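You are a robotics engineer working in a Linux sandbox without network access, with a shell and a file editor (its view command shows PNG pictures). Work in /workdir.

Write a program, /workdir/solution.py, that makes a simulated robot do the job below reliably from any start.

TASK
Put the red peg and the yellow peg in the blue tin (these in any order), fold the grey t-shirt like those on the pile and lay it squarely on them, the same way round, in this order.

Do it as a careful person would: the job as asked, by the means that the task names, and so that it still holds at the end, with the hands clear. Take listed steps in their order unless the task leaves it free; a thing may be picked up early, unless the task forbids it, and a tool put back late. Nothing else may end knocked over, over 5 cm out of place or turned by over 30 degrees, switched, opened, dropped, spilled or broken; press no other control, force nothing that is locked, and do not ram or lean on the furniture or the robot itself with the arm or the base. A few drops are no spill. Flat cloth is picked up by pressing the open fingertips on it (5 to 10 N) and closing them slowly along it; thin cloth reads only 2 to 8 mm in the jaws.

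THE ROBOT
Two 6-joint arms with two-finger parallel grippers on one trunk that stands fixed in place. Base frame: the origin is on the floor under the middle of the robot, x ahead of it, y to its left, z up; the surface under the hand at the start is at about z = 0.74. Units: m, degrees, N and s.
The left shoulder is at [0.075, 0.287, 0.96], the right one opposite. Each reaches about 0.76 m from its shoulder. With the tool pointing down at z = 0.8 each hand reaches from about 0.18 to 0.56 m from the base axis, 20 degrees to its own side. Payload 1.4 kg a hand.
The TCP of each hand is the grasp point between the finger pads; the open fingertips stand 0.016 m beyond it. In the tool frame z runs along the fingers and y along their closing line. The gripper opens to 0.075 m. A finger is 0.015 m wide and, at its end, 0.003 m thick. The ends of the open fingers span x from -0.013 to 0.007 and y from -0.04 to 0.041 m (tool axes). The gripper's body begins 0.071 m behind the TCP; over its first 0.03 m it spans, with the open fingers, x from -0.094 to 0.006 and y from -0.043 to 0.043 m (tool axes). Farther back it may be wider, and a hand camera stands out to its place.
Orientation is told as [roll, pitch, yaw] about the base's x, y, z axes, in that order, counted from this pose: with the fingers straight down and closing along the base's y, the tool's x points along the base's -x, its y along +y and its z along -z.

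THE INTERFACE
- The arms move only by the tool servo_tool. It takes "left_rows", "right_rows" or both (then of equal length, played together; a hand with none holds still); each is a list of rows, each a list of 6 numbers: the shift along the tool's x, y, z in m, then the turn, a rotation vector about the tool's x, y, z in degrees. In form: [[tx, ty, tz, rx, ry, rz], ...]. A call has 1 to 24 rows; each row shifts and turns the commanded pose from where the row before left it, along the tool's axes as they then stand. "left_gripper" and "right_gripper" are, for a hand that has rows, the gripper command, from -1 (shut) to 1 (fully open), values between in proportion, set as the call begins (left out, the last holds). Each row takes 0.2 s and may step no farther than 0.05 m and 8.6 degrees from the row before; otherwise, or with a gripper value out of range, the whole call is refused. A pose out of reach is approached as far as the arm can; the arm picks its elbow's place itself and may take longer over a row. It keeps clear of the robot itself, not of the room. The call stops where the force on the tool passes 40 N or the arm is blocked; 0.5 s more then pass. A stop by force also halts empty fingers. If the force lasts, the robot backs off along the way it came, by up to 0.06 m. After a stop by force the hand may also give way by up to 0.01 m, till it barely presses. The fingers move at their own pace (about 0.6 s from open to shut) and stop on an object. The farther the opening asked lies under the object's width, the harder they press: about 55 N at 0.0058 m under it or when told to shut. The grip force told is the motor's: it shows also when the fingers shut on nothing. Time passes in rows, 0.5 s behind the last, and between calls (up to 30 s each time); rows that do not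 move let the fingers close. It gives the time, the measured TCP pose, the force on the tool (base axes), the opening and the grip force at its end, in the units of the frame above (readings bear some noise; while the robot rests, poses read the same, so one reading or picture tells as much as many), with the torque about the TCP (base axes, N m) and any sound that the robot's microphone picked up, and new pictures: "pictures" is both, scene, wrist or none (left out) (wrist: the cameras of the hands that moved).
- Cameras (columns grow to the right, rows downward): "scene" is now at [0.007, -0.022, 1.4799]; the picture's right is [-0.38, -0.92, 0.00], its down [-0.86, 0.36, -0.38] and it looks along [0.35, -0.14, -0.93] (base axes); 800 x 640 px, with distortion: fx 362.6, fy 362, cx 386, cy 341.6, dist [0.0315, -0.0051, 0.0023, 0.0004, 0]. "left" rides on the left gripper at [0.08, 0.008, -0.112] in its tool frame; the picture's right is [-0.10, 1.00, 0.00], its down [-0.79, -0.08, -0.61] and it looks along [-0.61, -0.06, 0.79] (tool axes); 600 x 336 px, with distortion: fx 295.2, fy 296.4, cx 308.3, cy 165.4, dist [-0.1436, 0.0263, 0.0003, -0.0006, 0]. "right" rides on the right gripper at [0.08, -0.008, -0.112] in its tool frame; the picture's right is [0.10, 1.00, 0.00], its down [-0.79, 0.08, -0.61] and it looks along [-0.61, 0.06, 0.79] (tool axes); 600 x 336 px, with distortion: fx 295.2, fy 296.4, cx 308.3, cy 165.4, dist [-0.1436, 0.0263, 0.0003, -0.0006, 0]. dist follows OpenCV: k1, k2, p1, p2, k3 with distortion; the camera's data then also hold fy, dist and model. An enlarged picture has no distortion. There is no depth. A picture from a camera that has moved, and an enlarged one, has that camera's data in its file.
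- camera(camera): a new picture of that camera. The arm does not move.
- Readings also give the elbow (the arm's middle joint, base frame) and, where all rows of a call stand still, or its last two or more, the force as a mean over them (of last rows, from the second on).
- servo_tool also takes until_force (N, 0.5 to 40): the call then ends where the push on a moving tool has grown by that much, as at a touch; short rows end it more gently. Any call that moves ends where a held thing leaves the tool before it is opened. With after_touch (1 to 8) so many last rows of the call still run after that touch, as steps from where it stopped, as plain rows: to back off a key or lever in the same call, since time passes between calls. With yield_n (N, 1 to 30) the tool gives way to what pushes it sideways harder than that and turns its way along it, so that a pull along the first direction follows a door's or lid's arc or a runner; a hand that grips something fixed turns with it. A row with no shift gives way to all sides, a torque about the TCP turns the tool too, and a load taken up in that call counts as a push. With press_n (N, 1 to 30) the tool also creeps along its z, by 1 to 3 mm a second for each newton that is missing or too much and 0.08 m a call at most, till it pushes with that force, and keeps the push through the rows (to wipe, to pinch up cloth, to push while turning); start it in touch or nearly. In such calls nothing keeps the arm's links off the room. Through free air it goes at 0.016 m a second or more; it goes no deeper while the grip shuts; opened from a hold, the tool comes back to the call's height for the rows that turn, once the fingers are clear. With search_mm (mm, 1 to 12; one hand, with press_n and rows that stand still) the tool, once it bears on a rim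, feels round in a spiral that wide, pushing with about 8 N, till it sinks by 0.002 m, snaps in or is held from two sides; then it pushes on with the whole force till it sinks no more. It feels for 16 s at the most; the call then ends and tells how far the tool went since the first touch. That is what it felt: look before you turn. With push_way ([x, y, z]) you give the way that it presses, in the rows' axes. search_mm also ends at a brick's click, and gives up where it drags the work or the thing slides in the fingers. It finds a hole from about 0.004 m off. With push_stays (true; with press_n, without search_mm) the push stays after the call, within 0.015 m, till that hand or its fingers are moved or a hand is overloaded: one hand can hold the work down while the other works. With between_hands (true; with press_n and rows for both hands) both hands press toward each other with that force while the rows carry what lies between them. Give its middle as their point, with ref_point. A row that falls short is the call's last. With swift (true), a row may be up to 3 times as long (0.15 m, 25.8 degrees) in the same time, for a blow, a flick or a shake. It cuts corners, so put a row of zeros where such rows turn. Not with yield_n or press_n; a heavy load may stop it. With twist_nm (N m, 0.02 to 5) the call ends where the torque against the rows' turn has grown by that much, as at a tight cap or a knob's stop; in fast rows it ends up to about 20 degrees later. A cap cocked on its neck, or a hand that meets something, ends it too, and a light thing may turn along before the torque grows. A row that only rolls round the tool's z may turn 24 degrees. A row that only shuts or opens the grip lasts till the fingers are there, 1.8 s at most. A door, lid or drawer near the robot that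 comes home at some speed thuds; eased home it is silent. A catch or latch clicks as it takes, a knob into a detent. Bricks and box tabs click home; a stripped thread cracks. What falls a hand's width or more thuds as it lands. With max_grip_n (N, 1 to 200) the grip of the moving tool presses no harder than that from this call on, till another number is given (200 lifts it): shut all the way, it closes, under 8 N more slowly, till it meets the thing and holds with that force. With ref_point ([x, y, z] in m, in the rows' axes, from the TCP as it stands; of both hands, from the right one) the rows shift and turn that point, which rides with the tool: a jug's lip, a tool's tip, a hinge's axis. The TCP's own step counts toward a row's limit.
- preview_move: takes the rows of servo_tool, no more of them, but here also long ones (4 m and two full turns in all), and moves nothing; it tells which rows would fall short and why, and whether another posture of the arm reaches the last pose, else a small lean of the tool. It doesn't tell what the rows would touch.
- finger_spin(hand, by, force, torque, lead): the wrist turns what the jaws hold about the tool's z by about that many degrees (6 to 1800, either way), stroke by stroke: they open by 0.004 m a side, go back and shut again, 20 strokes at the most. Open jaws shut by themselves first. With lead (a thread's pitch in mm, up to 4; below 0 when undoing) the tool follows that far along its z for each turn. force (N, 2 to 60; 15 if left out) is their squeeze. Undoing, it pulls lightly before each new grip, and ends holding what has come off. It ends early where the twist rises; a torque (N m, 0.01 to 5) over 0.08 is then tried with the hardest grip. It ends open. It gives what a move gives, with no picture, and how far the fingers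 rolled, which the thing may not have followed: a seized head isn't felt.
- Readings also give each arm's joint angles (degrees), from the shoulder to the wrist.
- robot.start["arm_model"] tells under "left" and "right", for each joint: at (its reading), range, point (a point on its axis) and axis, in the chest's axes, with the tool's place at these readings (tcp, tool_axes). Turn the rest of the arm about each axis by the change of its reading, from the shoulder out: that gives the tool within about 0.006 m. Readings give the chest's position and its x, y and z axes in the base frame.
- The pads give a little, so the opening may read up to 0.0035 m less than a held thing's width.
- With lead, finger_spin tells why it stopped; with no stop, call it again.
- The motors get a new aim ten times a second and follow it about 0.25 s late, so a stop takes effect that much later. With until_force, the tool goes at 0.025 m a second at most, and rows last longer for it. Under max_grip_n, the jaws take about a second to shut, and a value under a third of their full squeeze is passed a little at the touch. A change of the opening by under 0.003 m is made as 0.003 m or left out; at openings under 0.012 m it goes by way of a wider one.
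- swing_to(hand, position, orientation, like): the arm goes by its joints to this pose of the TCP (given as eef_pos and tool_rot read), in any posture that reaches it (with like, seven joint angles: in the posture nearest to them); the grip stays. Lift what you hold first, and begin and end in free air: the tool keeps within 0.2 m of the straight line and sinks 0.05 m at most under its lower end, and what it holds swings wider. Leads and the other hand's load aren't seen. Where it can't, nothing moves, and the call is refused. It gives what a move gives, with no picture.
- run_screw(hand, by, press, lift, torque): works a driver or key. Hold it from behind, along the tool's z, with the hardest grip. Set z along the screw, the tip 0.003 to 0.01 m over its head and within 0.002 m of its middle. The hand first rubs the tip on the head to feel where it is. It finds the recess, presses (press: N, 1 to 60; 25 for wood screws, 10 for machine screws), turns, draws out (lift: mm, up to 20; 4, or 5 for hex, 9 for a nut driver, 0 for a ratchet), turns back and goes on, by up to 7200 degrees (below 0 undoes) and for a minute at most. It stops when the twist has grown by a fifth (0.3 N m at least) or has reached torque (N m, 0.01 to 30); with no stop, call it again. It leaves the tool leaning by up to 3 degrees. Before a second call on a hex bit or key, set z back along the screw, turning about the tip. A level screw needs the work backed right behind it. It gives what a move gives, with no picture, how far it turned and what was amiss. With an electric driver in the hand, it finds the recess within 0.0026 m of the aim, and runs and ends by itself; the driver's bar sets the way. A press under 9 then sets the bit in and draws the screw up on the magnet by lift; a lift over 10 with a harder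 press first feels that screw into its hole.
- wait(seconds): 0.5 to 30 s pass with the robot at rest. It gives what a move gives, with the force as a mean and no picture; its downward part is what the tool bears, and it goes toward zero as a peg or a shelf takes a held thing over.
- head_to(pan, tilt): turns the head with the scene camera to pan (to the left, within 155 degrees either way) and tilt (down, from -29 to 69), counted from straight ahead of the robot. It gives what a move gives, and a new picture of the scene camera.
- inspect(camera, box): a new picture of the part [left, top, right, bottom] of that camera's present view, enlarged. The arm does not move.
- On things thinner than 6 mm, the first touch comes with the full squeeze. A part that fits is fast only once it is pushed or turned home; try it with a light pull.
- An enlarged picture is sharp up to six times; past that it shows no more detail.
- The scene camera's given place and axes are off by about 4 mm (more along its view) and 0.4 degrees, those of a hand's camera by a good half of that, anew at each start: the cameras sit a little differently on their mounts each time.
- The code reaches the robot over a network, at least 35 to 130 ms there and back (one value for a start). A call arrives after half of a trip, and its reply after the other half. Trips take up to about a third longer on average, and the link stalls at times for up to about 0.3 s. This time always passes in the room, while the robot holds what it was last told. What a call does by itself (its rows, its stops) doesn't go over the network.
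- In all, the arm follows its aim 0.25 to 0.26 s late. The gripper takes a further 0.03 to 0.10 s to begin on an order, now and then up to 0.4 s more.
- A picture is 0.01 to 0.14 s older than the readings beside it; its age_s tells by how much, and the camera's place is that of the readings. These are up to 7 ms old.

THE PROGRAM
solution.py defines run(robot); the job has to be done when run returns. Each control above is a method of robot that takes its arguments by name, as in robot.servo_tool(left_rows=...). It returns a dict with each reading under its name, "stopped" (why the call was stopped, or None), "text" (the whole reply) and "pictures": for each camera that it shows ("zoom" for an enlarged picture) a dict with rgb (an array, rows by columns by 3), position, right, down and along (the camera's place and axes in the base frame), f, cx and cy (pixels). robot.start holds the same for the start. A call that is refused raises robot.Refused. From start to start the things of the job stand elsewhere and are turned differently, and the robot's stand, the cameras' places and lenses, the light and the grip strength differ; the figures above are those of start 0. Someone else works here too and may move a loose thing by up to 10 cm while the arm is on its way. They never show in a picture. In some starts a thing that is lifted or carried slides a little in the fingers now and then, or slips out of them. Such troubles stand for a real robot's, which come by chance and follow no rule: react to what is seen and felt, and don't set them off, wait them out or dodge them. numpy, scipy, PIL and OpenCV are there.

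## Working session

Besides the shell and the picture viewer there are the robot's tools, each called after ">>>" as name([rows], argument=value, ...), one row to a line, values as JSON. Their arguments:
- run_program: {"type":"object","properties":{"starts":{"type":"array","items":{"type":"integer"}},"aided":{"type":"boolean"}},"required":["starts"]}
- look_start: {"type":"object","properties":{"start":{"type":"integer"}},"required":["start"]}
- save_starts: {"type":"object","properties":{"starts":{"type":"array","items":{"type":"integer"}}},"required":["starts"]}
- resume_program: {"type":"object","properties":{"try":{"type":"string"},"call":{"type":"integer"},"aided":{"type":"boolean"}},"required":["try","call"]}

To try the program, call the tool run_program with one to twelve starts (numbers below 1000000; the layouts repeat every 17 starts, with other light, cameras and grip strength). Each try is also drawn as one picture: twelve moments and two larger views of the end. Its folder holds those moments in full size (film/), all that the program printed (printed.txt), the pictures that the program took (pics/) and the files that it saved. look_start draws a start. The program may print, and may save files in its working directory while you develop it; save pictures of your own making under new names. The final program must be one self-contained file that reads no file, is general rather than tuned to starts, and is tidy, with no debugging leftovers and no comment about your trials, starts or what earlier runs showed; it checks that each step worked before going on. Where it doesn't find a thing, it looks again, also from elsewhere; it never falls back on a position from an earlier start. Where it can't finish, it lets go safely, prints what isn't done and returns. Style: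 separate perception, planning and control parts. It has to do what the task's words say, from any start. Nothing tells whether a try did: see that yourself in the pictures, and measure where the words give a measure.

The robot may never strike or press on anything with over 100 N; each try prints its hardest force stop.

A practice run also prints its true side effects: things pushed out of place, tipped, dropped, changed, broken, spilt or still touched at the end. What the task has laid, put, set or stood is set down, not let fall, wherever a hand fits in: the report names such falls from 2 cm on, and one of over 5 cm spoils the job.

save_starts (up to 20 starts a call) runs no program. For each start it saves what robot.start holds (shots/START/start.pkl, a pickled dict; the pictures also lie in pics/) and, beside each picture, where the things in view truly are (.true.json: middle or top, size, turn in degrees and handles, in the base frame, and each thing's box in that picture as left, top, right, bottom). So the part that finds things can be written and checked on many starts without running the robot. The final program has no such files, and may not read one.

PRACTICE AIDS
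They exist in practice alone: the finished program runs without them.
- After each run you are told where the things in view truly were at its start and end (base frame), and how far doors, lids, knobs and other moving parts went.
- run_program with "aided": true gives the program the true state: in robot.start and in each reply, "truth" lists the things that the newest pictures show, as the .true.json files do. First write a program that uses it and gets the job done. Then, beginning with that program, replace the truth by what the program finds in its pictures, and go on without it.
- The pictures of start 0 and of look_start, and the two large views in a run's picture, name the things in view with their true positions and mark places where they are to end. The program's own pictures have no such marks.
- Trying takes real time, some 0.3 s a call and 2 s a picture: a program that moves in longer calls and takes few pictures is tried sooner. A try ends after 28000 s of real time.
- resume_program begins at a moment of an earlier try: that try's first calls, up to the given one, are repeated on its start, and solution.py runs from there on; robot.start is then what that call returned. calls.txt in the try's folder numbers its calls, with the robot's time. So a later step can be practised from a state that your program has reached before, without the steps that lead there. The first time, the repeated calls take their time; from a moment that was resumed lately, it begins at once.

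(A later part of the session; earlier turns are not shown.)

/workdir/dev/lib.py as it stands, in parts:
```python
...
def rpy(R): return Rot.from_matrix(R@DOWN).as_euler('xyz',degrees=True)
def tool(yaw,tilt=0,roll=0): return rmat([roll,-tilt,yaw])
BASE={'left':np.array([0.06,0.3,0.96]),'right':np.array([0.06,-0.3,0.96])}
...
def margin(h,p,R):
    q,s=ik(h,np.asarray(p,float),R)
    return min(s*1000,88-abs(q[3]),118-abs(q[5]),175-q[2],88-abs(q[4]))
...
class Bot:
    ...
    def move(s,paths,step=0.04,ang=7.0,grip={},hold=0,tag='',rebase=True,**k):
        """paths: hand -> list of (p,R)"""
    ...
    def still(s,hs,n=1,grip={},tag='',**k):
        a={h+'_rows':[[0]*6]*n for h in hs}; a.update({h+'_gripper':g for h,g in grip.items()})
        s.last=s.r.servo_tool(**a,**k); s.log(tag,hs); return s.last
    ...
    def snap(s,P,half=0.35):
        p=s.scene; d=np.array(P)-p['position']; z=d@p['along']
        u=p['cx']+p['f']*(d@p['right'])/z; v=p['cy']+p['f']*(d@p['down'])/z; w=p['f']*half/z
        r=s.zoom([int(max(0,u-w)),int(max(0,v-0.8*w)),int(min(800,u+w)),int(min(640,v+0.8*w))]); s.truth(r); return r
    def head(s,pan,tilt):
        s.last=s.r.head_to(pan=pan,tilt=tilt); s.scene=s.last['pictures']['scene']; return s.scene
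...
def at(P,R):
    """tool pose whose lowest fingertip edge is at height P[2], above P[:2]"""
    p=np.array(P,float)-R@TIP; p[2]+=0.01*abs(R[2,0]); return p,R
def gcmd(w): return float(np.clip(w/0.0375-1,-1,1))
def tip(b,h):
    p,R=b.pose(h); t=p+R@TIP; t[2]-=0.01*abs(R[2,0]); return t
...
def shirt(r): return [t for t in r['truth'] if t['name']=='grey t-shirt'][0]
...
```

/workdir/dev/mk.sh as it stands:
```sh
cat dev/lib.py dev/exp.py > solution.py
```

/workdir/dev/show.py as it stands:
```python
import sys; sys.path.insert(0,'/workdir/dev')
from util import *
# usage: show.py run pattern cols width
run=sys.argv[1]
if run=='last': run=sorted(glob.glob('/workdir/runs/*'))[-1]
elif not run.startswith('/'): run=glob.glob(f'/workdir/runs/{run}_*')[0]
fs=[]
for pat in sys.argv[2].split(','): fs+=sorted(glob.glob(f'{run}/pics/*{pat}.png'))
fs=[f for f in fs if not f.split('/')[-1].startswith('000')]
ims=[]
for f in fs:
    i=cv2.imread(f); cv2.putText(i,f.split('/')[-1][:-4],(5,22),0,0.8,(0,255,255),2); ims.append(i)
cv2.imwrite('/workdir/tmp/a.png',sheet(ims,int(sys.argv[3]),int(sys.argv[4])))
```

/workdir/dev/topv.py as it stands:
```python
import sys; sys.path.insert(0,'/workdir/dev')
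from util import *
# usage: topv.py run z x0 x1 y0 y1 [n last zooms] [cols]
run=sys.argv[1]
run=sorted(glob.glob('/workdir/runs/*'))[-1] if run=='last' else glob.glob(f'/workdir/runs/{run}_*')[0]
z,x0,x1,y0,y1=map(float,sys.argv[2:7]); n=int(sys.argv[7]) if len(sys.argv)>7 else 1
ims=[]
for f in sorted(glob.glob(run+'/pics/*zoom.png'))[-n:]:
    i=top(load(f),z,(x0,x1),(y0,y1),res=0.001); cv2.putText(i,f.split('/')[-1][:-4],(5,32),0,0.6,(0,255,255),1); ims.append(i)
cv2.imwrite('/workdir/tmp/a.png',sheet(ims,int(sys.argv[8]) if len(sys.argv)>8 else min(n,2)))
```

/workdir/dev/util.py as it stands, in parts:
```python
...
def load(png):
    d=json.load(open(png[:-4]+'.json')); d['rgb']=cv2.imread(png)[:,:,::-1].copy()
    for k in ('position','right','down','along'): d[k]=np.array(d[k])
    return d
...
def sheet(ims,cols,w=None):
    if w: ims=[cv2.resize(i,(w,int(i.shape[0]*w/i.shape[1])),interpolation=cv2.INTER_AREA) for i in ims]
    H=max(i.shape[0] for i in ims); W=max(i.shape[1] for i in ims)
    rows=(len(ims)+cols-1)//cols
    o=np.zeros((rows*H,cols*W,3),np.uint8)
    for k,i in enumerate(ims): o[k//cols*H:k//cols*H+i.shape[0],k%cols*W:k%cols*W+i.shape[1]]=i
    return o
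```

>>> resume_program(try="runs/018_start0", call=57, aided=true)

```text
start 0: the program ran to its end; ended at 144 s after 21 calls; force stops 0; side effects: none; picture: runs/019_start0/film.png
truly, at the start (base frame, m): red peg middle [0.343, 0.074, 0.748], turned -112.0 degrees; peg tin top [0.628, 0.171, 0.744], turned -102.0 degrees; yellow peg middle [0.43, 0.079, 0.748], turned -90.0 degrees; grey t-shirt middle [0.444, -0.18, 0.742], its own corners (two of the hem, then the upper outer ends) [[0.184, -0.362, 0.742], [0.184, 0.002, 0.743], [0.571, 0.095, 0.743], [0.571, -0.455, 0.743]], the middle of its top edge [0.668, -0.18, 0.742], 100% lying open; hessian middle [0.332, 0.334, 0.759], its own corners [[0.314, 0.443, 0.743], [0.346, 0.346, 0.743], [0.417, 0.236, 0.743], [0.229, 0.319, 0.743]], 35% lying open; folded grey t-shirt middle [0.317, -0.538, 0.771], turned -91.0 degrees
truly, at the end (base frame, m): red peg middle [0.347, 0.113, 0.748], turned -111.0 degrees; peg tin top [0.628, 0.171, 0.744], turned -102.0 degrees; yellow peg middle [0.407, 0.11, 0.748], turned -125.0 degrees; grey t-shirt middle [0.513, -0.204, 0.762], its own corners (two of the hem, then the upper outer ends) [[0.468, -0.085, 0.742], [0.448, -0.286, 0.762], [0.514, -0.194, 0.756], [0.471, -0.268, 0.753]], the middle of its top edge [0.445, -0.201, 0.742], 22% lying open; hessian middle [0.332, 0.334, 0.759], its own corners [[0.314, 0.443, 0.743], [0.346, 0.346, 0.743], [0.417, 0.236, 0.743], [0.229, 0.319, 0.743]], 35% lying open; folded grey t-shirt middle [0.317, -0.538, 0.771], turned -91.0 degrees; folded grey t-shirt middle [0.326, -0.547, 0.75], turned -93.0 degrees; short fence middle [0.53, 0.37, 0.758], turned -90.0 degrees; short fence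 middle [0.58, 0.37, 0.758], turned -90.0 degrees; long fence middle [0.495, 0.635, 0.759], turned -90.0 degrees; blue tin middle [0.628, 0.171, 0.757], turned -102.0 degrees; long fence middle [0.545, 0.635, 0.758], turned -90.0 degrees
122.8 press l p=[0.5252, -0.0627, 0.7633] rot=[-9.5, -30.2, -49.5] F=[-1.9, 1.7, 6.1] w=0.0555 gf=0.3 cmd=[ 0.5266 -0.0597  0.7703] 
126.7 shut l p=[0.5259, -0.0695, 0.7634] rot=[-10.9, -31.8, -49.0] F=[1.1, -2.1, 9.0] w=0.0042 gf=55.1 cmd=[ 0.5266 -0.0597  0.7703] 
129.5 press r p=[0.4974, -0.2383, 0.7603] rot=[8.2, -9.5, 35.0] F=[1.8, -0.3, 8.1] w=0.0549 gf=0.1 cmd=[ 0.4978 -0.2382  0.7698] 
130.9 press r p=[0.4974, -0.2383, 0.7603] rot=[8.2, -9.5, 35.0] F=[1.6, 0.2, 7.7] w=0.0549 gf=0.0 cmd=[ 0.4978 -0.2382  0.7698] 
134.4 shut r p=[0.4934, -0.2323, 0.7586] rot=[10.3, -10.2, 34.8] F=[-1.2, -0.5, 11.1] w=0.004 gf=55.1 cmd=[ 0.4978 -0.2382  0.7698] 
[[23, 3, -37, -8, 33, 50, 61, 67], [37, 26, 11, 16, 26, 42, 35, 31]]
136.9 lift l p=[0.5134, -0.0852, 0.9249] rot=[1.9, -33.4, -51.2] F=[-1.8, 0.9, -0.1] w=0.0041 gf=54.9 cmd=[ 0.5121 -0.0952  1.0369] 
136.9 lift r p=[0.5152, -0.2463, 0.9323] rot=[-1.9, -17.1, 35.5] F=[-0.3, 0.6, -2.1] w=0.0039 gf=55.2 cmd=[ 0.5122 -0.2609  1.0375] 
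     ! left hand out of reach, approached as far as the arm can: row 9 (row 9: the arm can't take that pose from this posture; short by 0.009 m and 0.0 degrees)
138.2 lay l p=[0.4921, -0.0908, 0.9568] rot=[0.7, -33.7, -50.4] F=[1.6, -1.7, -1.3] w=0.0041 gf=55.2 cmd=[ 0.2594 -0.0978  0.7825] 
138.2 lay r p=[0.4854, -0.2549, 0.9845] rot=[-1.0, -19.3, 35.2] F=[3.7, 1.5, 0.9] w=0.0039 gf=54.8 cmd=[ 0.2614 -0.258   0.7815] 
     ! left hand out of reach, approached as far as the arm can: row 3 (row 3: the arm can't take that pose from this posture; short by 0.022 m and 0.0 degrees)
     ! left hand out of reach, approached as far as the arm can: row 3 (row 3: the arm can't take that pose from this posture; short by 0.026 m and 0.0 degrees)
   TRUTH {'top_z': 0.806, 'own_corners': [[0.468, -0.085, 0.742], [0.448, -0.286, 0.762], [0.514, -0.194, 0.756], [0.471, -0.268, 0.753]], 'lies_open': 0.22, 'neck': [0.445, -0.201, 0.742]}
```

```bash
cd /workdir; python3 dev/show.py last zoom,left,right,scene 4 480; tail -3 $(ls -d runs/* | tail -1)/calls.txt
```

```text
76 140.4 s servo_tool
77 143.4 s servo_tool
78 143.5 s inspect
```

View /workdir/tmp/a.png

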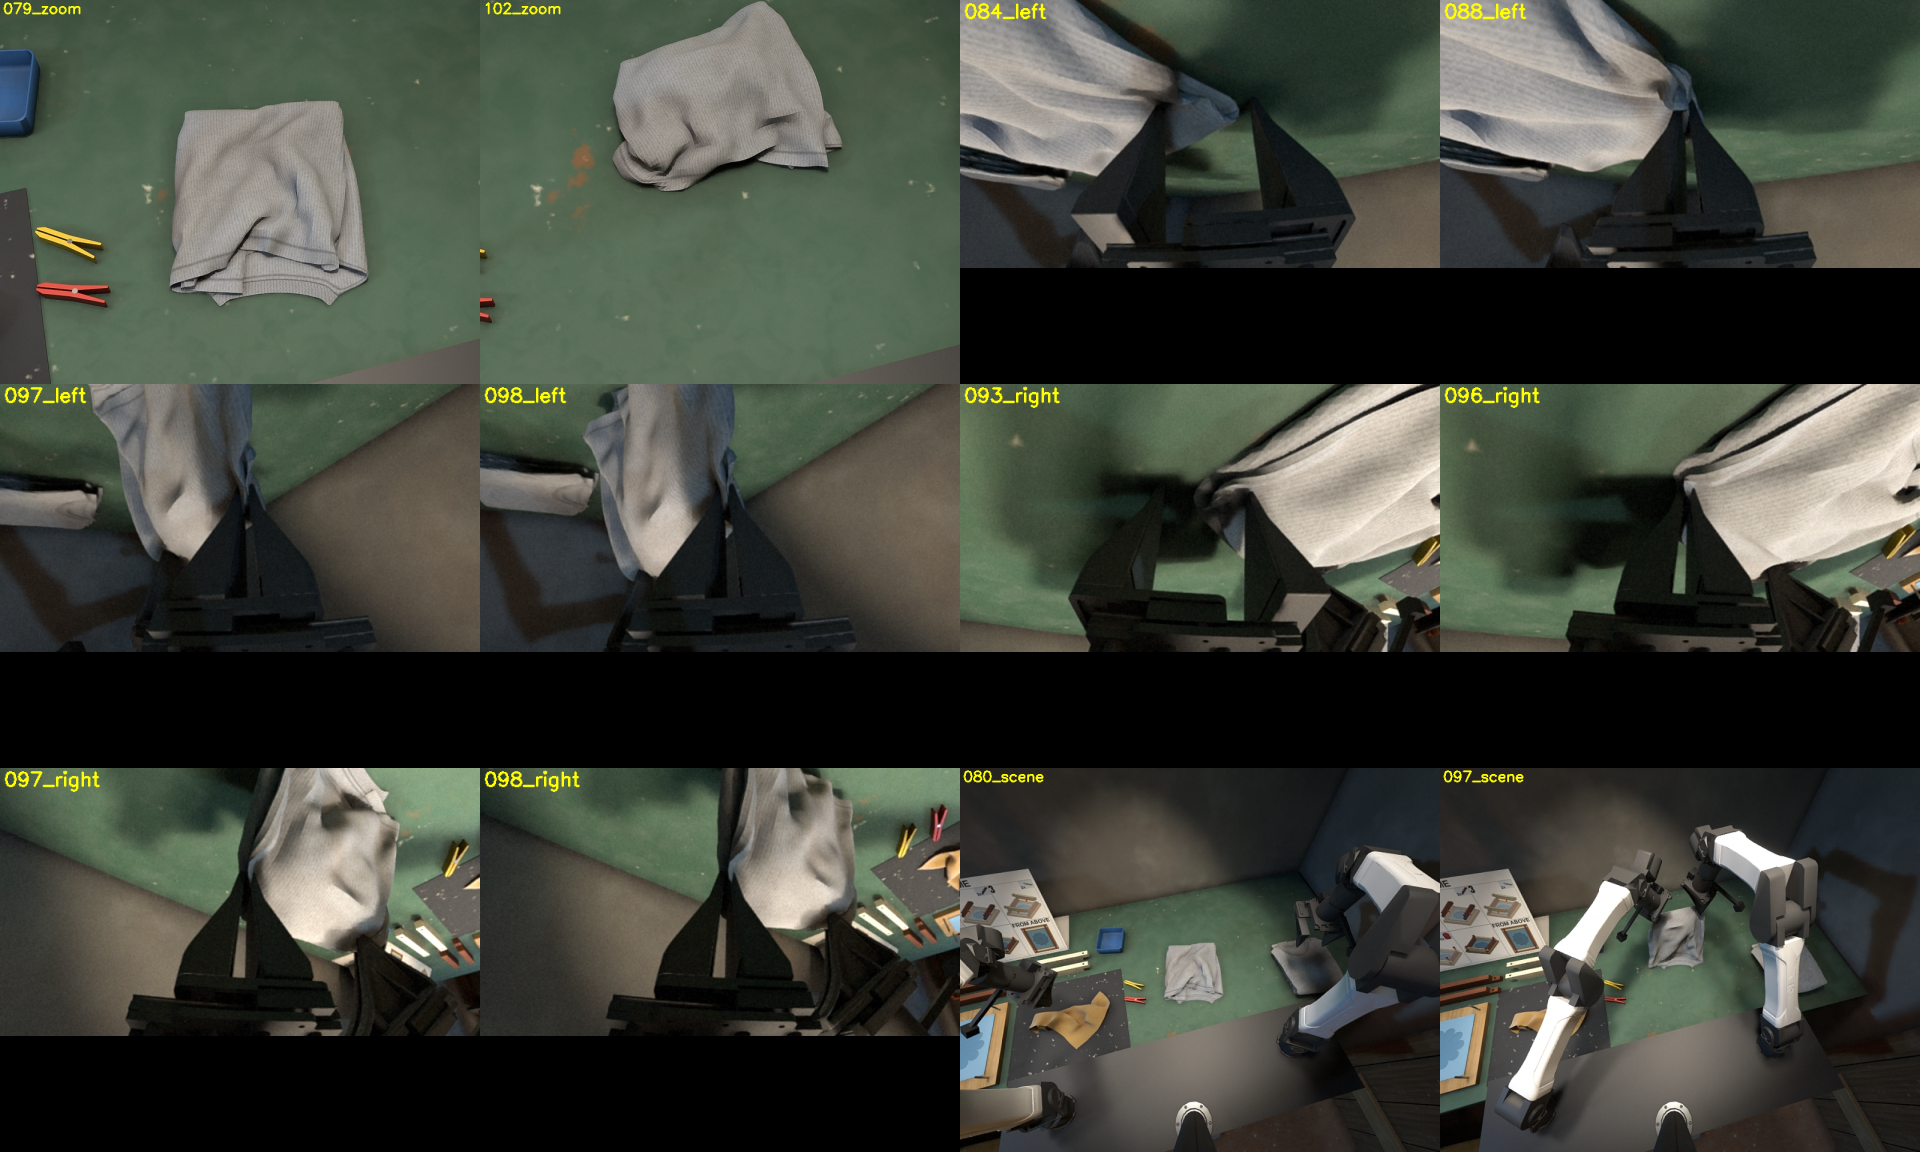

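```bash
cd /workdir; tail -10 runs/019_start0/calls.txt; cat >> dev/lib.py <<'E'
def fit(h,P,yaw,tilt,roll=0,need=10):
    best=None
    for t in range(int(tilt),80):
        pose=at(P,tool(yaw,t,roll)); m=margin(h,*pose)
        if m>=need: return pose
        if best is None or m>best[0]: best=(m,pose)
    print('UNREACHABLE',h,P,yaw,best[0]); return best[1]
E
cat > dev/exp.py <<'E'
def run(robot):
    b=Bot(robot)
    b.head(-15,62)
    C=('left','right')
    g={h:tip(b,h) for h in C}
    half=0.5*np.linalg.norm((g['left']-g['right'])[:2]); Y=-0.18
    S={'left':1,'right':-1}
    W=[(0.52,0.80,-0.155),(0.52,0.9,-0.165),(0.52,1.02,Y),(0.47,1.0,Y),(0.40,0.955,Y)]
    W2=[(0.32,0.87,Y),(0.27,0.80,Y),(0.265,0.765,Y)]
    def pose(h,w): return fit(h,[w[0],w[2]+S[h]*half,w[1]],*((-50,25) if h=='left' else (35,10)))
    print([[round(rpy(pose(h,w)[1])[1]) for w in W+W2] for h in C])
    b.move({h:[pose(h,w) for w in W[:3]] for h in C},grip={h:-1 for h in C},step=0.025,tag='lift',pictures='both')
    b.move({h:[pose(h,w) for w in W[3:]+W2] for h in C},step=0.025,tag='lay',pictures='wrist')
    b.still(['left','right'],1,{h:gcmd(0.03) for h in C},tag='open')
    b.move({h:[(b.pose(h)[0]+[-0.012,0.012*S[h],0.005],b.pose(h)[1]),(b.pose(h)[0]+[-0.012,0.012*S[h],0.09],b.pose(h)[1])] for h in BASE},step=0.03,tag='up')
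    b.move({'left':[([0.33,0.33,0.92],tool(-20,15))],'right':[([0.27,-0.5,0.95],tool(-20,10))]},tag='aside')
    b.snap([0.40,-0.18,0.74],0.25)
E
sh dev/mk.sh
```

```text
69 131.0 s camera
70 132.2 s servo_tool
71 133.4 s servo_tool
72 134.4 s servo_tool
73 136.9 s servo_tool
74 138.2 s servo_tool
75 139.2 s servo_tool
76 140.4 s servo_tool
77 143.4 s servo_tool
78 143.5 s inspect
```

>>> resume_program(try="runs/019_start0", call=72, aided=true)

```text
start 0: the program ran to its end; ended at 148 s after 7 calls; force stops 0; side effects: none; picture: runs/020_start0/film.png
truly, at the start (base frame, m): red peg middle [0.343, 0.074, 0.748], turned -112.0 degrees; peg tin top [0.628, 0.171, 0.744], turned -102.0 degrees; yellow peg middle [0.43, 0.079, 0.748], turned -90.0 degrees; grey t-shirt middle [0.444, -0.18, 0.742], its own corners (two of the hem, then the upper outer ends) [[0.184, -0.362, 0.742], [0.184, 0.002, 0.743], [0.571, 0.095, 0.743], [0.571, -0.455, 0.743]], the middle of its top edge [0.668, -0.18, 0.742], 100% lying open; hessian middle [0.332, 0.334, 0.759], its own corners [[0.314, 0.443, 0.743], [0.346, 0.346, 0.743], [0.417, 0.236, 0.743], [0.229, 0.319, 0.743]], 35% lying open; folded grey t-shirt middle [0.317, -0.538, 0.771], turned -91.0 degrees
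truly, at the end (base frame, m): red peg middle [0.347, 0.113, 0.748], turned -111.0 degrees; peg tin top [0.628, 0.171, 0.744], turned -102.0 degrees; yellow peg middle [0.407, 0.11, 0.748], turned -125.0 degrees; grey t-shirt middle [0.264, -0.169, 0.76], its own corners (two of the hem, then the upper outer ends) [[0.344, -0.062, 0.743], [0.284, -0.244, 0.742], [0.302, -0.162, 0.76], [0.281, -0.221, 0.745]], the middle of its top edge [0.379, -0.179, 0.742], 23% lying open; hessian middle [0.332, 0.334, 0.759], its own corners [[0.314, 0.443, 0.743], [0.346, 0.346, 0.743], [0.417, 0.236, 0.743], [0.229, 0.319, 0.743]], 35% lying open; folded grey t-shirt middle [0.317, -0.538, 0.771], turned -91.0 degrees; folded grey t-shirt middle [0.326, -0.547, 0.75], turned -93.0 degrees; short fence middle [0.53, 0.37, 0.758], turned -90.0 degrees; short fence middle [0.58, 0.37, 0.758], turned -90.0 degrees; blue tin middle [0.628, 0.171, 0.757], turned -102.0 degrees; long fence middle [0.495, 0.635, 0.759], turned -90.0 degrees; long fence middle [0.545, 0.635, 0.758], turned -90.0 degrees
[[-28, -35, -49, -39, -25, -25, -25, -25], [-10, -10, -25, -16, -10, -10, -10, -10]]
138.8 lift l p=[0.5111, -0.0964, 1.0222] rot=[2.8, -47.1, -51.7] F=[4.0, -3.2, 1.3] w=0.0041 gf=55.3 cmd=[ 0.511  -0.0937  1.0358] 
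138.8 lift r p=[0.514, -0.2584, 1.0292] rot=[-2.5, -25.1, 35.8] F=[1.6, 0.4, 0.0] w=0.0039 gf=54.5 cmd=[ 0.5122 -0.2609  1.0375] 
143.0 lay l p=[0.2577, -0.1016, 0.7884] rot=[-0.7, -25.1, -49.9] F=[0.0, 0.5, 1.7] w=0.0041 gf=54.3 cmd=[ 0.2589 -0.0972  0.7825] 
143.0 lay r p=[0.2516, -0.2587, 0.787] rot=[1.8, -9.6, 36.3] F=[0.1, 0.6, 1.1] w=0.0039 gf=55.0 cmd=[ 0.2603 -0.2588  0.782 ] 
     ! left hand out of reach, approached as far as the arm can: row 1 (row 1: the arm would meet the robot's body; short by 0.016 m and 0.0 degrees)
   TRUTH {'top_z': 0.797, 'own_corners': [[0.344, -0.062, 0.743], [0.284, -0.244, 0.742], [0.302, -0.162, 0.76], [0.281, -0.221, 0.745]], 'lies_open': 0.23, 'neck': [0.379, -0.179, 0.742]}
```

```bash
cd /workdir; python3 dev/show.py last zoom,left,right,scene 3 600; tail -3 $(ls -d runs/* | tail -1)/calls.txt
```

```text
77 144.8 s servo_tool
78 147.8 s servo_tool
79 147.9 s inspect
```

View /workdir/tmp/a.png

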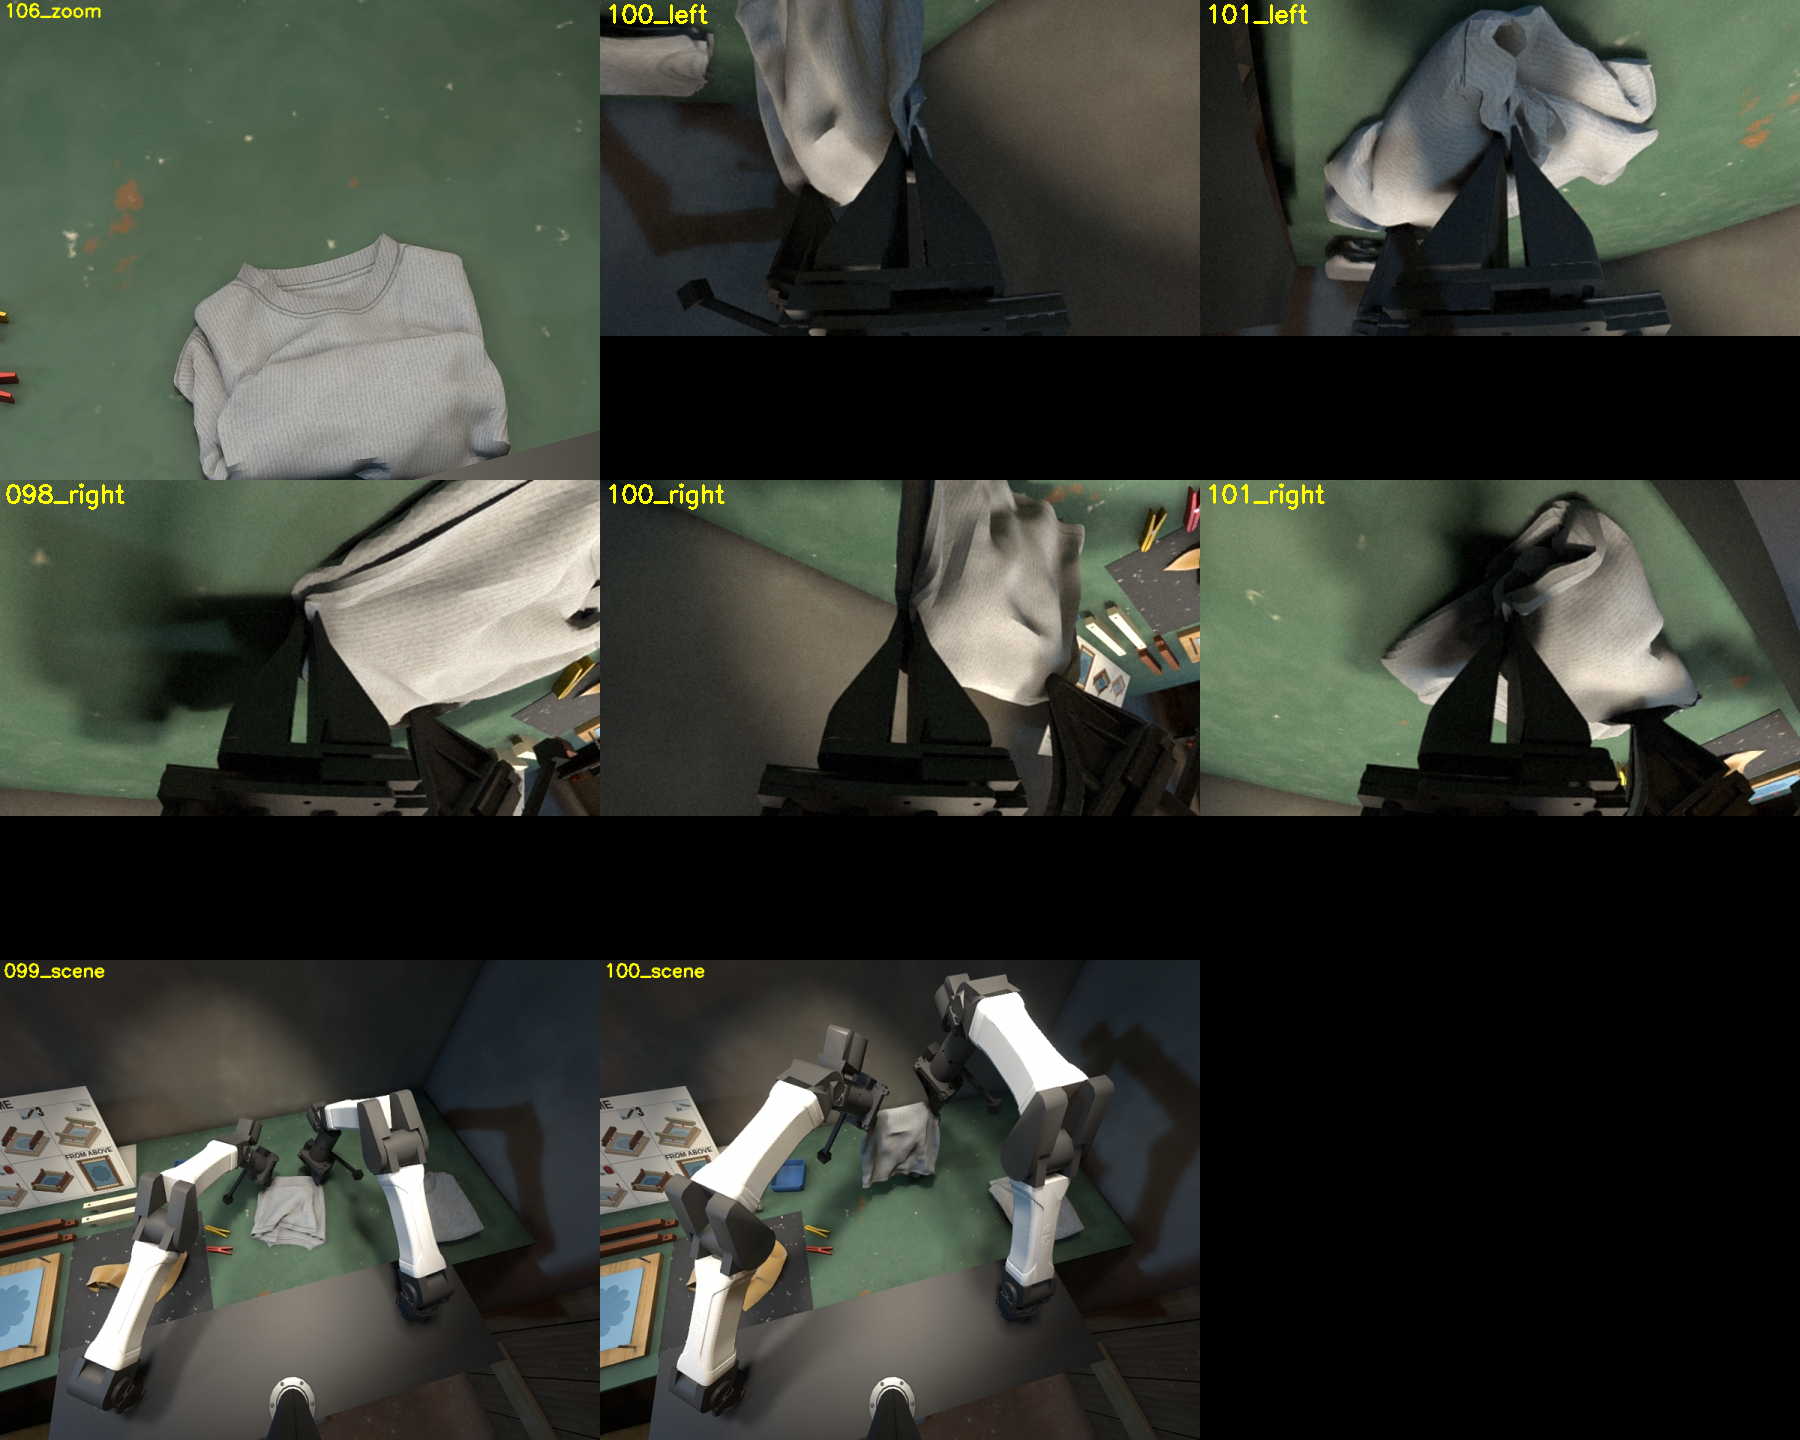

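```bash
cd /workdir; cat > dev/exp.py <<'E'
def run(robot):
    b=Bot(robot)
    b.head(-15,62)
    C=('left','right')
    g={h:tip(b,h) for h in C}
    half=0.5*np.linalg.norm((g['left']-g['right'])[:2])+0.004; Y=-0.16
    S={'left':1,'right':-1}
    W=[(0.53,0.80,-0.155),(0.55,0.9,Y),(0.575,1.005,Y),(0.565,0.99,Y)]
    W2=[(0.50,0.925,Y),(0.42,0.85,Y),(0.34,0.78,Y),(0.30,0.765,Y)]
    def pose(h,w): return fit(h,[w[0],w[2]+S[h]*half,w[1]],*((-45,22) if h=='left' else (35,10)))
    print([[round(rpy(pose(h,w)[1])[1]) for w in W+W2] for h in C])
    b.move({h:[pose(h,w) for w in W[:3]] for h in C},grip={h:-1 for h in C},step=0.025,tag='lift',pictures='both')
    b.move({h:[pose(h,w) for w in W[3:]+W2] for h in C},step=0.02,tag='lay',pictures='wrist')
    b.still(['left','right'],1,{h:gcmd(0.03) for h in C},tag='open')
    b.move({h:[(b.pose(h)[0]+[-0.012,0.012*S[h],0.005],b.pose(h)[1]),(b.pose(h)[0]+[-0.012,0.012*S[h],0.09],b.pose(h)[1])] for h in BASE},step=0.03,tag='up')
    b.move({'left':[([0.33,0.33,0.92],tool(-20,15))],'right':[([0.27,-0.5,0.95],tool(-20,10))]},tag='aside')
    b.snap([0.40,-0.18,0.74],0.25)
E
sh dev/mk.sh
```

```text
(no output)
```

>>> resume_program(try="runs/019_start0", call=72, aided=true)

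```text
start 0: the program ran to its end; ended at 149 s after 7 calls; force stops 0; side effects: none; picture: runs/021_start0/film.png
truly, at the start (base frame, m): red peg middle [0.343, 0.074, 0.748], turned -112.0 degrees; peg tin top [0.628, 0.171, 0.744], turned -102.0 degrees; yellow peg middle [0.43, 0.079, 0.748], turned -90.0 degrees; grey t-shirt middle [0.444, -0.18, 0.742], its own corners (two of the hem, then the upper outer ends) [[0.184, -0.362, 0.742], [0.184, 0.002, 0.743], [0.571, 0.095, 0.743], [0.571, -0.455, 0.743]], the middle of its top edge [0.668, -0.18, 0.742], 100% lying open; hessian middle [0.332, 0.334, 0.759], its own corners [[0.314, 0.443, 0.743], [0.346, 0.346, 0.743], [0.417, 0.236, 0.743], [0.229, 0.319, 0.743]], 35% lying open; folded grey t-shirt middle [0.317, -0.538, 0.771], turned -91.0 degrees
truly, at the end (base frame, m): red peg middle [0.347, 0.113, 0.748], turned -111.0 degrees; peg tin top [0.628, 0.171, 0.744], turned -102.0 degrees; yellow peg middle [0.407, 0.11, 0.748], turned -125.0 degrees; grey t-shirt middle [0.364, -0.151, 0.755], its own corners (two of the hem, then the upper outer ends) [[0.46, -0.029, 0.746], [0.407, -0.226, 0.742], [0.42, -0.144, 0.761], [0.408, -0.203, 0.744]], the middle of its top edge [0.493, -0.151, 0.742], 30% lying open; hessian middle [0.332, 0.334, 0.759], its own corners [[0.314, 0.443, 0.743], [0.346, 0.346, 0.743], [0.417, 0.236, 0.743], [0.229, 0.319, 0.743]], 35% lying open; folded grey t-shirt middle [0.317, -0.538, 0.771], turned -91.0 degrees; folded grey t-shirt middle [0.326, -0.547, 0.75], turned -93.0 degrees; short fence middle [0.53, 0.37, 0.758], turned -90.0 degrees; short fence middle [0.58, 0.37, 0.758], turned -90.0 degrees; long fence middle [0.495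, 0.635, 0.759], turned -90.0 degrees; blue tin middle [0.628, 0.171, 0.757], turned -102.0 degrees; long fence middle [0.545, 0.635, 0.758], turned -90.0 degrees
[[-28, -39, -53, -50, -33, -22, -22, -22], [-10, -12, -32, -27, -10, -10, -10, -10]]
138.8 lift l p=[0.5617, -0.0731, 1.006] rot=[2.5, -50.6, -46.5] F=[3.7, -3.2, 0.4] w=0.0041 gf=55.3 cmd=[ 0.5647 -0.0702  1.0202] 
138.8 lift r p=[0.5627, -0.2431, 1.0143] rot=[-1.8, -31.2, 36.0] F=[5.6, 0.7, 3.0] w=0.0039 gf=54.5 cmd=[ 0.566  -0.2458  1.0223] 
143.6 lay l p=[0.2999, -0.0806, 0.7834] rot=[-0.3, -23.3, -46.0] F=[1.6, -2.5, -0.7] w=0.0041 gf=54.3 cmd=[ 0.2938 -0.0743  0.7825] 
143.6 lay r p=[0.3016, -0.2404, 0.7804] rot=[1.1, -11.5, 36.0] F=[2.1, 1.5, -0.8] w=0.0039 gf=55.0 cmd=[ 0.2953 -0.2428  0.782 ] 
   TRUTH {'top_z': 0.793, 'own_corners': [[0.46, -0.029, 0.746], [0.407, -0.226, 0.742], [0.42, -0.144, 0.761], [0.408, -0.203, 0.744]], 'lies_open': 0.3, 'neck': [0.493, -0.151, 0.742]}
```

```bash
cd /workdir; python3 dev/topv.py last 0.752 0.15 0.7 -0.4 0.1; tail -3 $(ls -d runs/* | tail -1)/calls.txt
```

```text
77 146.1 s servo_tool
78 149.1 s servo_tool
79 149.2 s inspect
```

View /workdir/tmp/a.png

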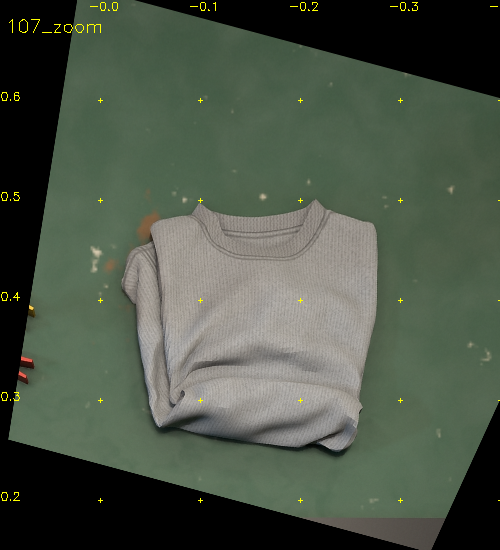

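```bash
cd /workdir; cat > dev/exp.py <<'E'
def run(robot):
    b=Bot(robot)
    b.move({'left':[([0.25,0.42,1.0],tool(20,10))],'right':[([0.22,-0.52,1.0],tool(-45,15))]},tag='park')
    b.head(-20,62)
    s=shirt(b.last); x0=s['own_corners'][0][0]; y0=s['neck'][1]
    log=[dict(kind='scene',truth=b.last['truth'],pic=b.scene)]
    r=b.snap([x0+0.25,y0,0.74],0.36); log.append(dict(kind='zoom',pic=r['pictures']['zoom']))
    r=b.snap([0.36,-0.54,0.78],0.22); log.append(dict(kind='pile',pic=r['pictures']['zoom'],truth=r['truth']))
    r=b.snap([x0+0.3,y0+0.3,0.74],0.28); log.append(dict(kind='pegs',pic=r['pictures']['zoom'],truth=r['truth']))
    P={'left':[(0.37,0.25,-20,20),(0.37,0.25,-60,10),(0.37,0.25,10,30),(0.45,0.1,-30,45),(0.28,0.18,-45,5),(0.15,0.18,-45,5),(0.06,0.17,-80,10),(0.08,0.0,-70,25),(0.08,-0.12,-60,25),(0.28,0.18,-45,30)],
       'right':[(0.37,-0.26,15,25),(0.37,-0.26,-30,20),(0.45,-0.1,15,35),(0.45,0.1,35,45),(0.28,0.18,40,25),(0.04,0.17,0,-25),(0.06,0.17,70,10),(0.08,-0.17,70,10),(0.28,-0.18,-40,5),(0.28,-0.18,45,5)]}
    for h in P:
        for u,v,yaw,t in P[h]:
            p,R=fit(h,[x0+u,y0+v,0.80],yaw,t)
            b.move({h:[(p,R)]},grip={h:gcmd(0.04)},hold=1,tag='near',pictures='wrist')
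            log.append(dict(kind=h,pic=b.last['pictures'][h],cmd=(p,R),pose=b.pose(h),q=b.last[h+'_joint angles']))
        p,R=b.pose(h)
        b.move({h:[(p+[0,0,0.1],R),([0.25,0.42,1.0],tool(20,10))] if h=='left' else [(p+[0,0,0.1],R)]},tag='park')
    print(b.last.keys(), b.last['pictures'].keys(), log[-1]['pic'].keys())
    pickle.dump(log,open('log.pkl','wb'))
E
sh dev/mk.sh
```

```text
(no output)
```

>>> run_program(starts=[0,7,8], aided=true)

```text
start 0: the program ran to its end; ended at 59 s after 27 calls; force stops 0; side effects: none; picture: runs/022_start0/film.png
truly, at the start (base frame, m): red peg middle [0.343, 0.074, 0.748], turned -112.0 degrees; peg tin top [0.628, 0.171, 0.744], turned -102.0 degrees; yellow peg middle [0.43, 0.079, 0.748], turned -90.0 degrees; grey t-shirt middle [0.444, -0.18, 0.742], its own corners (two of the hem, then the upper outer ends) [[0.184, -0.362, 0.742], [0.184, 0.002, 0.743], [0.571, 0.095, 0.743], [0.571, -0.455, 0.743]], the middle of its top edge [0.668, -0.18, 0.742], 100% lying open; hessian middle [0.332, 0.334, 0.759], its own corners [[0.314, 0.443, 0.743], [0.346, 0.346, 0.743], [0.417, 0.236, 0.743], [0.229, 0.319, 0.743]], 35% lying open; folded grey t-shirt middle [0.317, -0.538, 0.771], turned -91.0 degrees
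truly, at the end (base frame, m): red peg middle [0.343, 0.074, 0.748], turned -112.0 degrees; peg tin top [0.628, 0.171, 0.744], turned -102.0 degrees; yellow peg middle [0.43, 0.079, 0.748], turned -90.0 degrees; grey t-shirt middle [0.444, -0.18, 0.742], its own corners (two of the hem, then the upper outer ends) [[0.184, -0.362, 0.742], [0.184, 0.002, 0.743], [0.571, 0.095, 0.743], [0.571, -0.455, 0.743]], the middle of its top edge [0.668, -0.18, 0.742], 100% lying open; folded grey t-shirt middle [0.317, -0.538, 0.771], turned -91.0 degrees; hessian middle [0.332, 0.334, 0.759], its own corners [[0.314, 0.443, 0.743], [0.346, 0.346, 0.743], [0.417, 0.236, 0.743], [0.229, 0.319, 0.743]], 35% lying open; folded grey t-shirt middle [0.326, -0.547, 0.75], turned -93.0 degrees; short fence middle [0.53, 0.37, 0.758], turned -90.0 degrees; long fence middle [0.495, 0.635, 0.759], turned -90.0 degrees; short fence middle [0.58, 0.37, 0.758], turned -90.0 degrees; long fence middle [0.545, 0.635, 0.758], turned -90.0 degrees
   TRUTH {'top_z': 0.747, 'own_corners': [[0.184, -0.362, 0.742], [0.184, 0.002, 0.743], [0.571, 0.095, 0.743], [0.571, -0.455, 0.743]], 'lies_open': 1.0, 'neck': [0.668, -0.18, 0.742]}
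   TRUTH {'top_z': 0.747, 'own_corners': [[0.184, -0.362, 0.742], [0.184, 0.002, 0.743], [0.571, 0.095, 0.743], [0.571, -0.455, 0.743]], 'lies_open': 1.0, 'neck': [0.668, -0.18, 0.742]}
   TRUTH {'top_z': 0.747, 'own_corners': [[0.184, -0.362, 0.742], [0.184, 0.002, 0.743], [0.571, 0.095, 0.743], [0.571, -0.455, 0.743]], 'lies_open': 1.0, 'neck': [0.668, -0.18, 0.742]}
dict_keys(['stopped', 'text', 'clock', 'left_eef_pos', 'left_tool_rot', 'left_ft_force', 'left_moment', 'left_grip_width', 'left_grasp_force', 'left_joint angles', 'left_elbow', 'right_eef_pos', 'right_tool_rot', 'right_ft_force', 'right_moment', 'right_grip_width', 'right_grasp_force', 'right_joint angles', 'right_elbow', "right joints allow a turn about the tool's z of", 'chest position', 'chest axes', 'head pan, tilt', 'truth', 'pictures']) dict_keys([]) dict_keys(['position', 'right', 'down', 'along', 'f', 'cx', 'cy', 'fy', 'dist', 'model', 'age_s', 'rgb'])

start 7: the program ran to its end; ended at 58 s after 27 calls; force stops 0; side effects: none; picture: runs/022_start7/film.png
truly, at the start (base frame, m): red peg middle [0.335, 0.014, 0.748], turned -121.0 degrees; peg tin top [0.688, 0.079, 0.744], turned -115.0 degrees; yellow peg middle [0.402, 0.022, 0.748], turned -86.0 degrees; grey t-shirt middle [0.444, -0.23, 0.742], its own corners (two of the hem, then the upper outer ends) [[0.184, -0.412, 0.742], [0.184, -0.048, 0.743], [0.571, 0.045, 0.743], [0.571, -0.505, 0.743]], the middle of its top edge [0.668, -0.23, 0.742], 100% lying open; long fence middle [0.495, 0.585, 0.759], turned -90.0 degrees; hessian middle [0.332, 0.284, 0.759], its own corners [[0.314, 0.393, 0.743], [0.346, 0.296, 0.743], [0.417, 0.186, 0.743], [0.229, 0.269, 0.743]], 35% lying open; long fence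 middle [0.545, 0.585, 0.758], turned -90.0 degrees; short fence middle [0.53, 0.32, 0.758], turned -90.0 degrees; short fence middle [0.58, 0.32, 0.758], turned -90.0 degrees; casting frame leaflet middle [0.734, 0.505, 0.873], turned -90.0 degrees; folded grey t-shirt middle [0.359, -0.607, 0.771], turned -99.0 degrees; folded grey t-shirt middle [0.367, -0.623, 0.75], turned -101.0 degrees
truly, at the end (base frame, m): red peg middle [0.335, 0.014, 0.748], turned -121.0 degrees; peg tin top [0.688, 0.079, 0.744], turned -115.0 degrees; yellow peg middle [0.402, 0.022, 0.748], turned -86.0 degrees; grey t-shirt middle [0.444, -0.23, 0.742], its own corners (two of the hem, then the upper outer ends) [[0.184, -0.412, 0.742], [0.184, -0.048, 0.743], [0.571, 0.045, 0.743], [0.571, -0.505, 0.743]], the middle of its top edge [0.668, -0.23, 0.742], 100% lying open; folded grey t-shirt middle [0.359, -0.607, 0.771], turned -99.0 degrees; folded grey t-shirt middle [0.367, -0.623, 0.75], turned -101.0 degrees; hessian middle [0.332, 0.284, 0.759], its own corners [[0.314, 0.393, 0.743], [0.346, 0.296, 0.743], [0.417, 0.186, 0.743], [0.229, 0.269, 0.743]], 35% lying open; long fence middle [0.495, 0.585, 0.759], turned -90.0 degrees; short fence middle [0.53, 0.32, 0.758], turned -90.0 degrees; long fence middle [0.545, 0.585, 0.758], turned -90.0 degrees; short fence middle [0.58, 0.32, 0.758], turned -90.0 degrees
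   TRUTH {'top_z': 0.747, 'own_corners': [[0.184, -0.412, 0.742], [0.184, -0.048, 0.743], [0.571, 0.045, 0.743], [0.571, -0.505, 0.743]], 'lies_open': 1.0, 'neck': [0.668, -0.23, 0.742]}
   TRUTH {'top_z': 0.747, 'own_corners': [[0.184, -0.412, 0.742], [0.184, -0.048, 0.743], [0.571, 0.045, 0.743], [0.571, -0.505, 0.743]], 'lies_open': 1.0, 'neck': [0.668, -0.23, 0.742]}
   TRUTH {'top_z': 0.747, 'own_corners': [[0.184, -0.412, 0.742], [0.184, -0.048, 0.743], [0.571, 0.045, 0.743], [0.571, -0.505, 0.743]], 'lies_open': 1.0, 'neck': [0.668, -0.23, 0.742]}
dict_keys(['stopped', 'text', 'clock', 'left_eef_pos', 'left_tool_rot', 'left_ft_force', 'left_moment', 'left_grip_width', 'left_grasp_force', 'left_joint angles', 'left_elbow', 'right_eef_pos', 'right_tool_rot', 'right_ft_force', 'right_moment', 'right_grip_width', 'right_grasp_force', 'right_joint angles', 'right_elbow', "right joints allow a turn about the tool's z of", 'chest position', 'chest axes', 'head pan, tilt', 'truth', 'pictures']) dict_keys([]) dict_keys(['position', 'right', 'down', 'along', 'f', 'cx', 'cy', 'fy', 'dist', 'model', 'age_s', 'rgb'])

start 8: the program ran to its end; ended at 58 s after 27 calls; force stops 0; side effects: none; picture: runs/022_start8/film.png
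truly, at the start (base frame, m): red peg middle [0.429, 0.123, 0.748], turned -99.0 degrees; peg tin top [0.797, 0.155, 0.744], turned -57.0 degrees; yellow peg middle [0.501, 0.135, 0.748], turned -89.0 degrees; grey t-shirt middle [0.544, -0.13, 0.742], its own corners (two of the hem, then the upper outer ends) [[0.284, -0.312, 0.742], [0.284, 0.052, 0.743], [0.671, 0.145, 0.743], [0.671, -0.405, 0.743]], the middle of its top edge [0.768, -0.13, 0.742], 100% lying open; hessian middle [0.432, 0.384, 0.759], its own corners [[0.414, 0.493, 0.743], [0.446, 0.396, 0.743], [0.517, 0.286, 0.743], [0.329, 0.369, 0.743]], 35% lying open
truly, at the end (base frame, m): red peg middle [0.429, 0.123, 0.748], turned -99.0 degrees; peg tin top [0.797, 0.155, 0.744], turned -57.0 degrees; yellow peg middle [0.501, 0.135, 0.748], turned -89.0 degrees; grey t-shirt middle [0.544, -0.13, 0.742], its own corners (two of the hem, then the upper outer ends) [[0.284, -0.312, 0.742], [0.284, 0.052, 0.743], [0.671, 0.145, 0.743], [0.671, -0.405, 0.743]], the middle of its top edge [0.768, -0.13, 0.742], 100% lying open; folded grey t-shirt middle [0.411, -0.484, 0.771], turned -96.0 degrees; folded grey t-shirt middle [0.419, -0.498, 0.75], turned -98.0 degrees; hessian middle [0.432, 0.384, 0.759], its own corners [[0.414, 0.493, 0.743], [0.446, 0.396, 0.743], [0.517, 0.286, 0.743], [0.329, 0.369, 0.743]], 35% lying open; short fence middle [0.63, 0.42, 0.758], turned -90.0 degrees
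   TRUTH {'top_z': 0.747, 'own_corners': [[0.284, -0.312, 0.742], [0.284, 0.052, 0.743], [0.671, 0.145, 0.743], [0.671, -0.405, 0.743]], 'lies_open': 1.0, 'neck': [0.768, -0.13, 0.742]}
   TRUTH {'top_z': 0.747, 'own_corners': [[0.284, -0.312, 0.742], [0.284, 0.052, 0.743], [0.671, 0.145, 0.743], [0.671, -0.405, 0.743]], 'lies_open': 1.0, 'neck': [0.768, -0.13, 0.742]}
   TRUTH {'top_z': 0.747, 'own_corners': [[0.284, -0.312, 0.742], [0.284, 0.052, 0.743], [0.671, 0.145, 0.743], [0.671, -0.405, 0.743]], 'lies_open': 1.0, 'neck': [0.768, -0.13, 0.742]}
     ! right hand out of reach, approached as far as the arm can: row 3 (row 3: joint 4 at its end (1 is at the shoulder); short by 0.033 m and 0.0 degrees)
dict_keys(['stopped', 'text', 'clock', 'left_eef_pos', 'left_tool_rot', 'left_ft_force', 'left_moment', 'left_grip_width', 'left_grasp_force', 'left_joint angles', 'left_elbow', 'right_eef_pos', 'right_tool_rot', 'right_ft_force', 'right_moment', 'right_grip_width', 'right_grasp_force', 'right_joint angles', 'right_elbow', 'right hand out of reach, approached as far as the arm can', "right joints allow a turn about the tool's z of", 'chest position', 'chest axes', 'head pan, tilt', 'truth', 'pictures']) dict_keys([]) dict_keys(['position', 'right', 'down', 'along', 'f', 'cx', 'cy', 'fy', 'dist', 'model', 'age_s', 'rgb'])
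```

```bash
cd /workdir; ls -l --time-style=full-iso runs/02[2-9]*/ | head -50
```

```text
runs/022_start0/:
total 19016
-rw-r--r-- 1 agent agent      539 1970-01-01 00:00:00.000000000 +0000 calls.txt
drwxr-xr-x 2 agent agent     4096 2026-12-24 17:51:33.951206214 +0000 film
-rw-r--r-- 1 agent agent  1172047 1970-01-01 00:00:00.000000000 +0000 film.png
-rw-r--r-- 1 agent agent 18265269 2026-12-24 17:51:27.959205995 +0000 log.pkl
drwxr-xr-x 2 agent agent     4096 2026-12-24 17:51:27.273643298 +0000 pics
-rw-r--r-- 1 agent agent     1126 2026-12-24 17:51:27.924797630 +0000 printed.txt
-rw-r--r-- 1 agent agent     8699 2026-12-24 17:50:41.667560677 +0000 solution.py

runs/022_start7/:
total 19028
-rw-r--r-- 1 agent agent      539 1970-01-01 00:00:00.000000000 +0000 calls.txt
drwxr-xr-x 2 agent agent     4096 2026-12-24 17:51:34.507206234 +0000 film
-rw-r--r-- 1 agent agent  1185712 1970-01-01 00:00:00.000000000 +0000 film.png
-rw-r--r-- 1 agent agent 18265269 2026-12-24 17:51:28.735206023 +0000 log.pkl
drwxr-xr-x 2 agent agent     4096 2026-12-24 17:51:28.024147184 +0000 pics
-rw-r--r-- 1 agent agent     1129 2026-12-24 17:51:28.728282232 +0000 printed.txt
-rw-r--r-- 1 agent agent     8699 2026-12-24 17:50:41.651941438 +0000 solution.py

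runs/022_start8/:
total 18992
-rw-r--r-- 1 agent agent      539 1970-01-01 00:00:00.000000000 +0000 calls.txt
drwxr-xr-x 2 agent agent     4096 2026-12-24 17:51:35.655206276 +0000 film
-rw-r--r-- 1 agent agent  1152506 1970-01-01 00:00:00.000000000 +0000 film.png
-rw-r--r-- 1 agent agent 18263694 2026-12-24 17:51:29.699206059 +0000 log.pkl
drwxr-xr-x 2 agent agent     4096 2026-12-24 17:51:28.983200727 +0000 pics
-rw-r--r-- 1 agent agent     1344 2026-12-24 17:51:29.690846624 +0000 printed.txt
-rw-r--r-- 1 agent agent     8699 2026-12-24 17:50:41.823558928 +0000 solution.py
```

```bash
cd /workdir; python3 - <<'E'
import sys; sys.path.insert(0,'dev')
from util import *
L=pickle.load(open('runs/022_start7/log.pkl','rb'))
ims=[l['pic']['rgb'][:,:,::-1] for l in L if l['kind'] in('left','right')]
cv2.imwrite('tmp/a.png',sheet(ims,5,380))
ims=[]
for s in (7,8):
    L=pickle.load(open(f'runs/022_start{s}/log.pkl','rb'))
    ims+=[l['pic']['rgb'][:,:,::-1] for l in L[:4]]
    print([l['pic']['rgb'].shape for l in L[:4]])
cv2.imwrite('tmp/b.png',sheet(ims,4,480))
E
```

```text
[(640, 800, 3), (640, 800, 3), (640, 800, 3), (640, 800, 3)]
[(640, 800, 3), (640, 800, 3), (640, 800, 3), (640, 800, 3)]
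```

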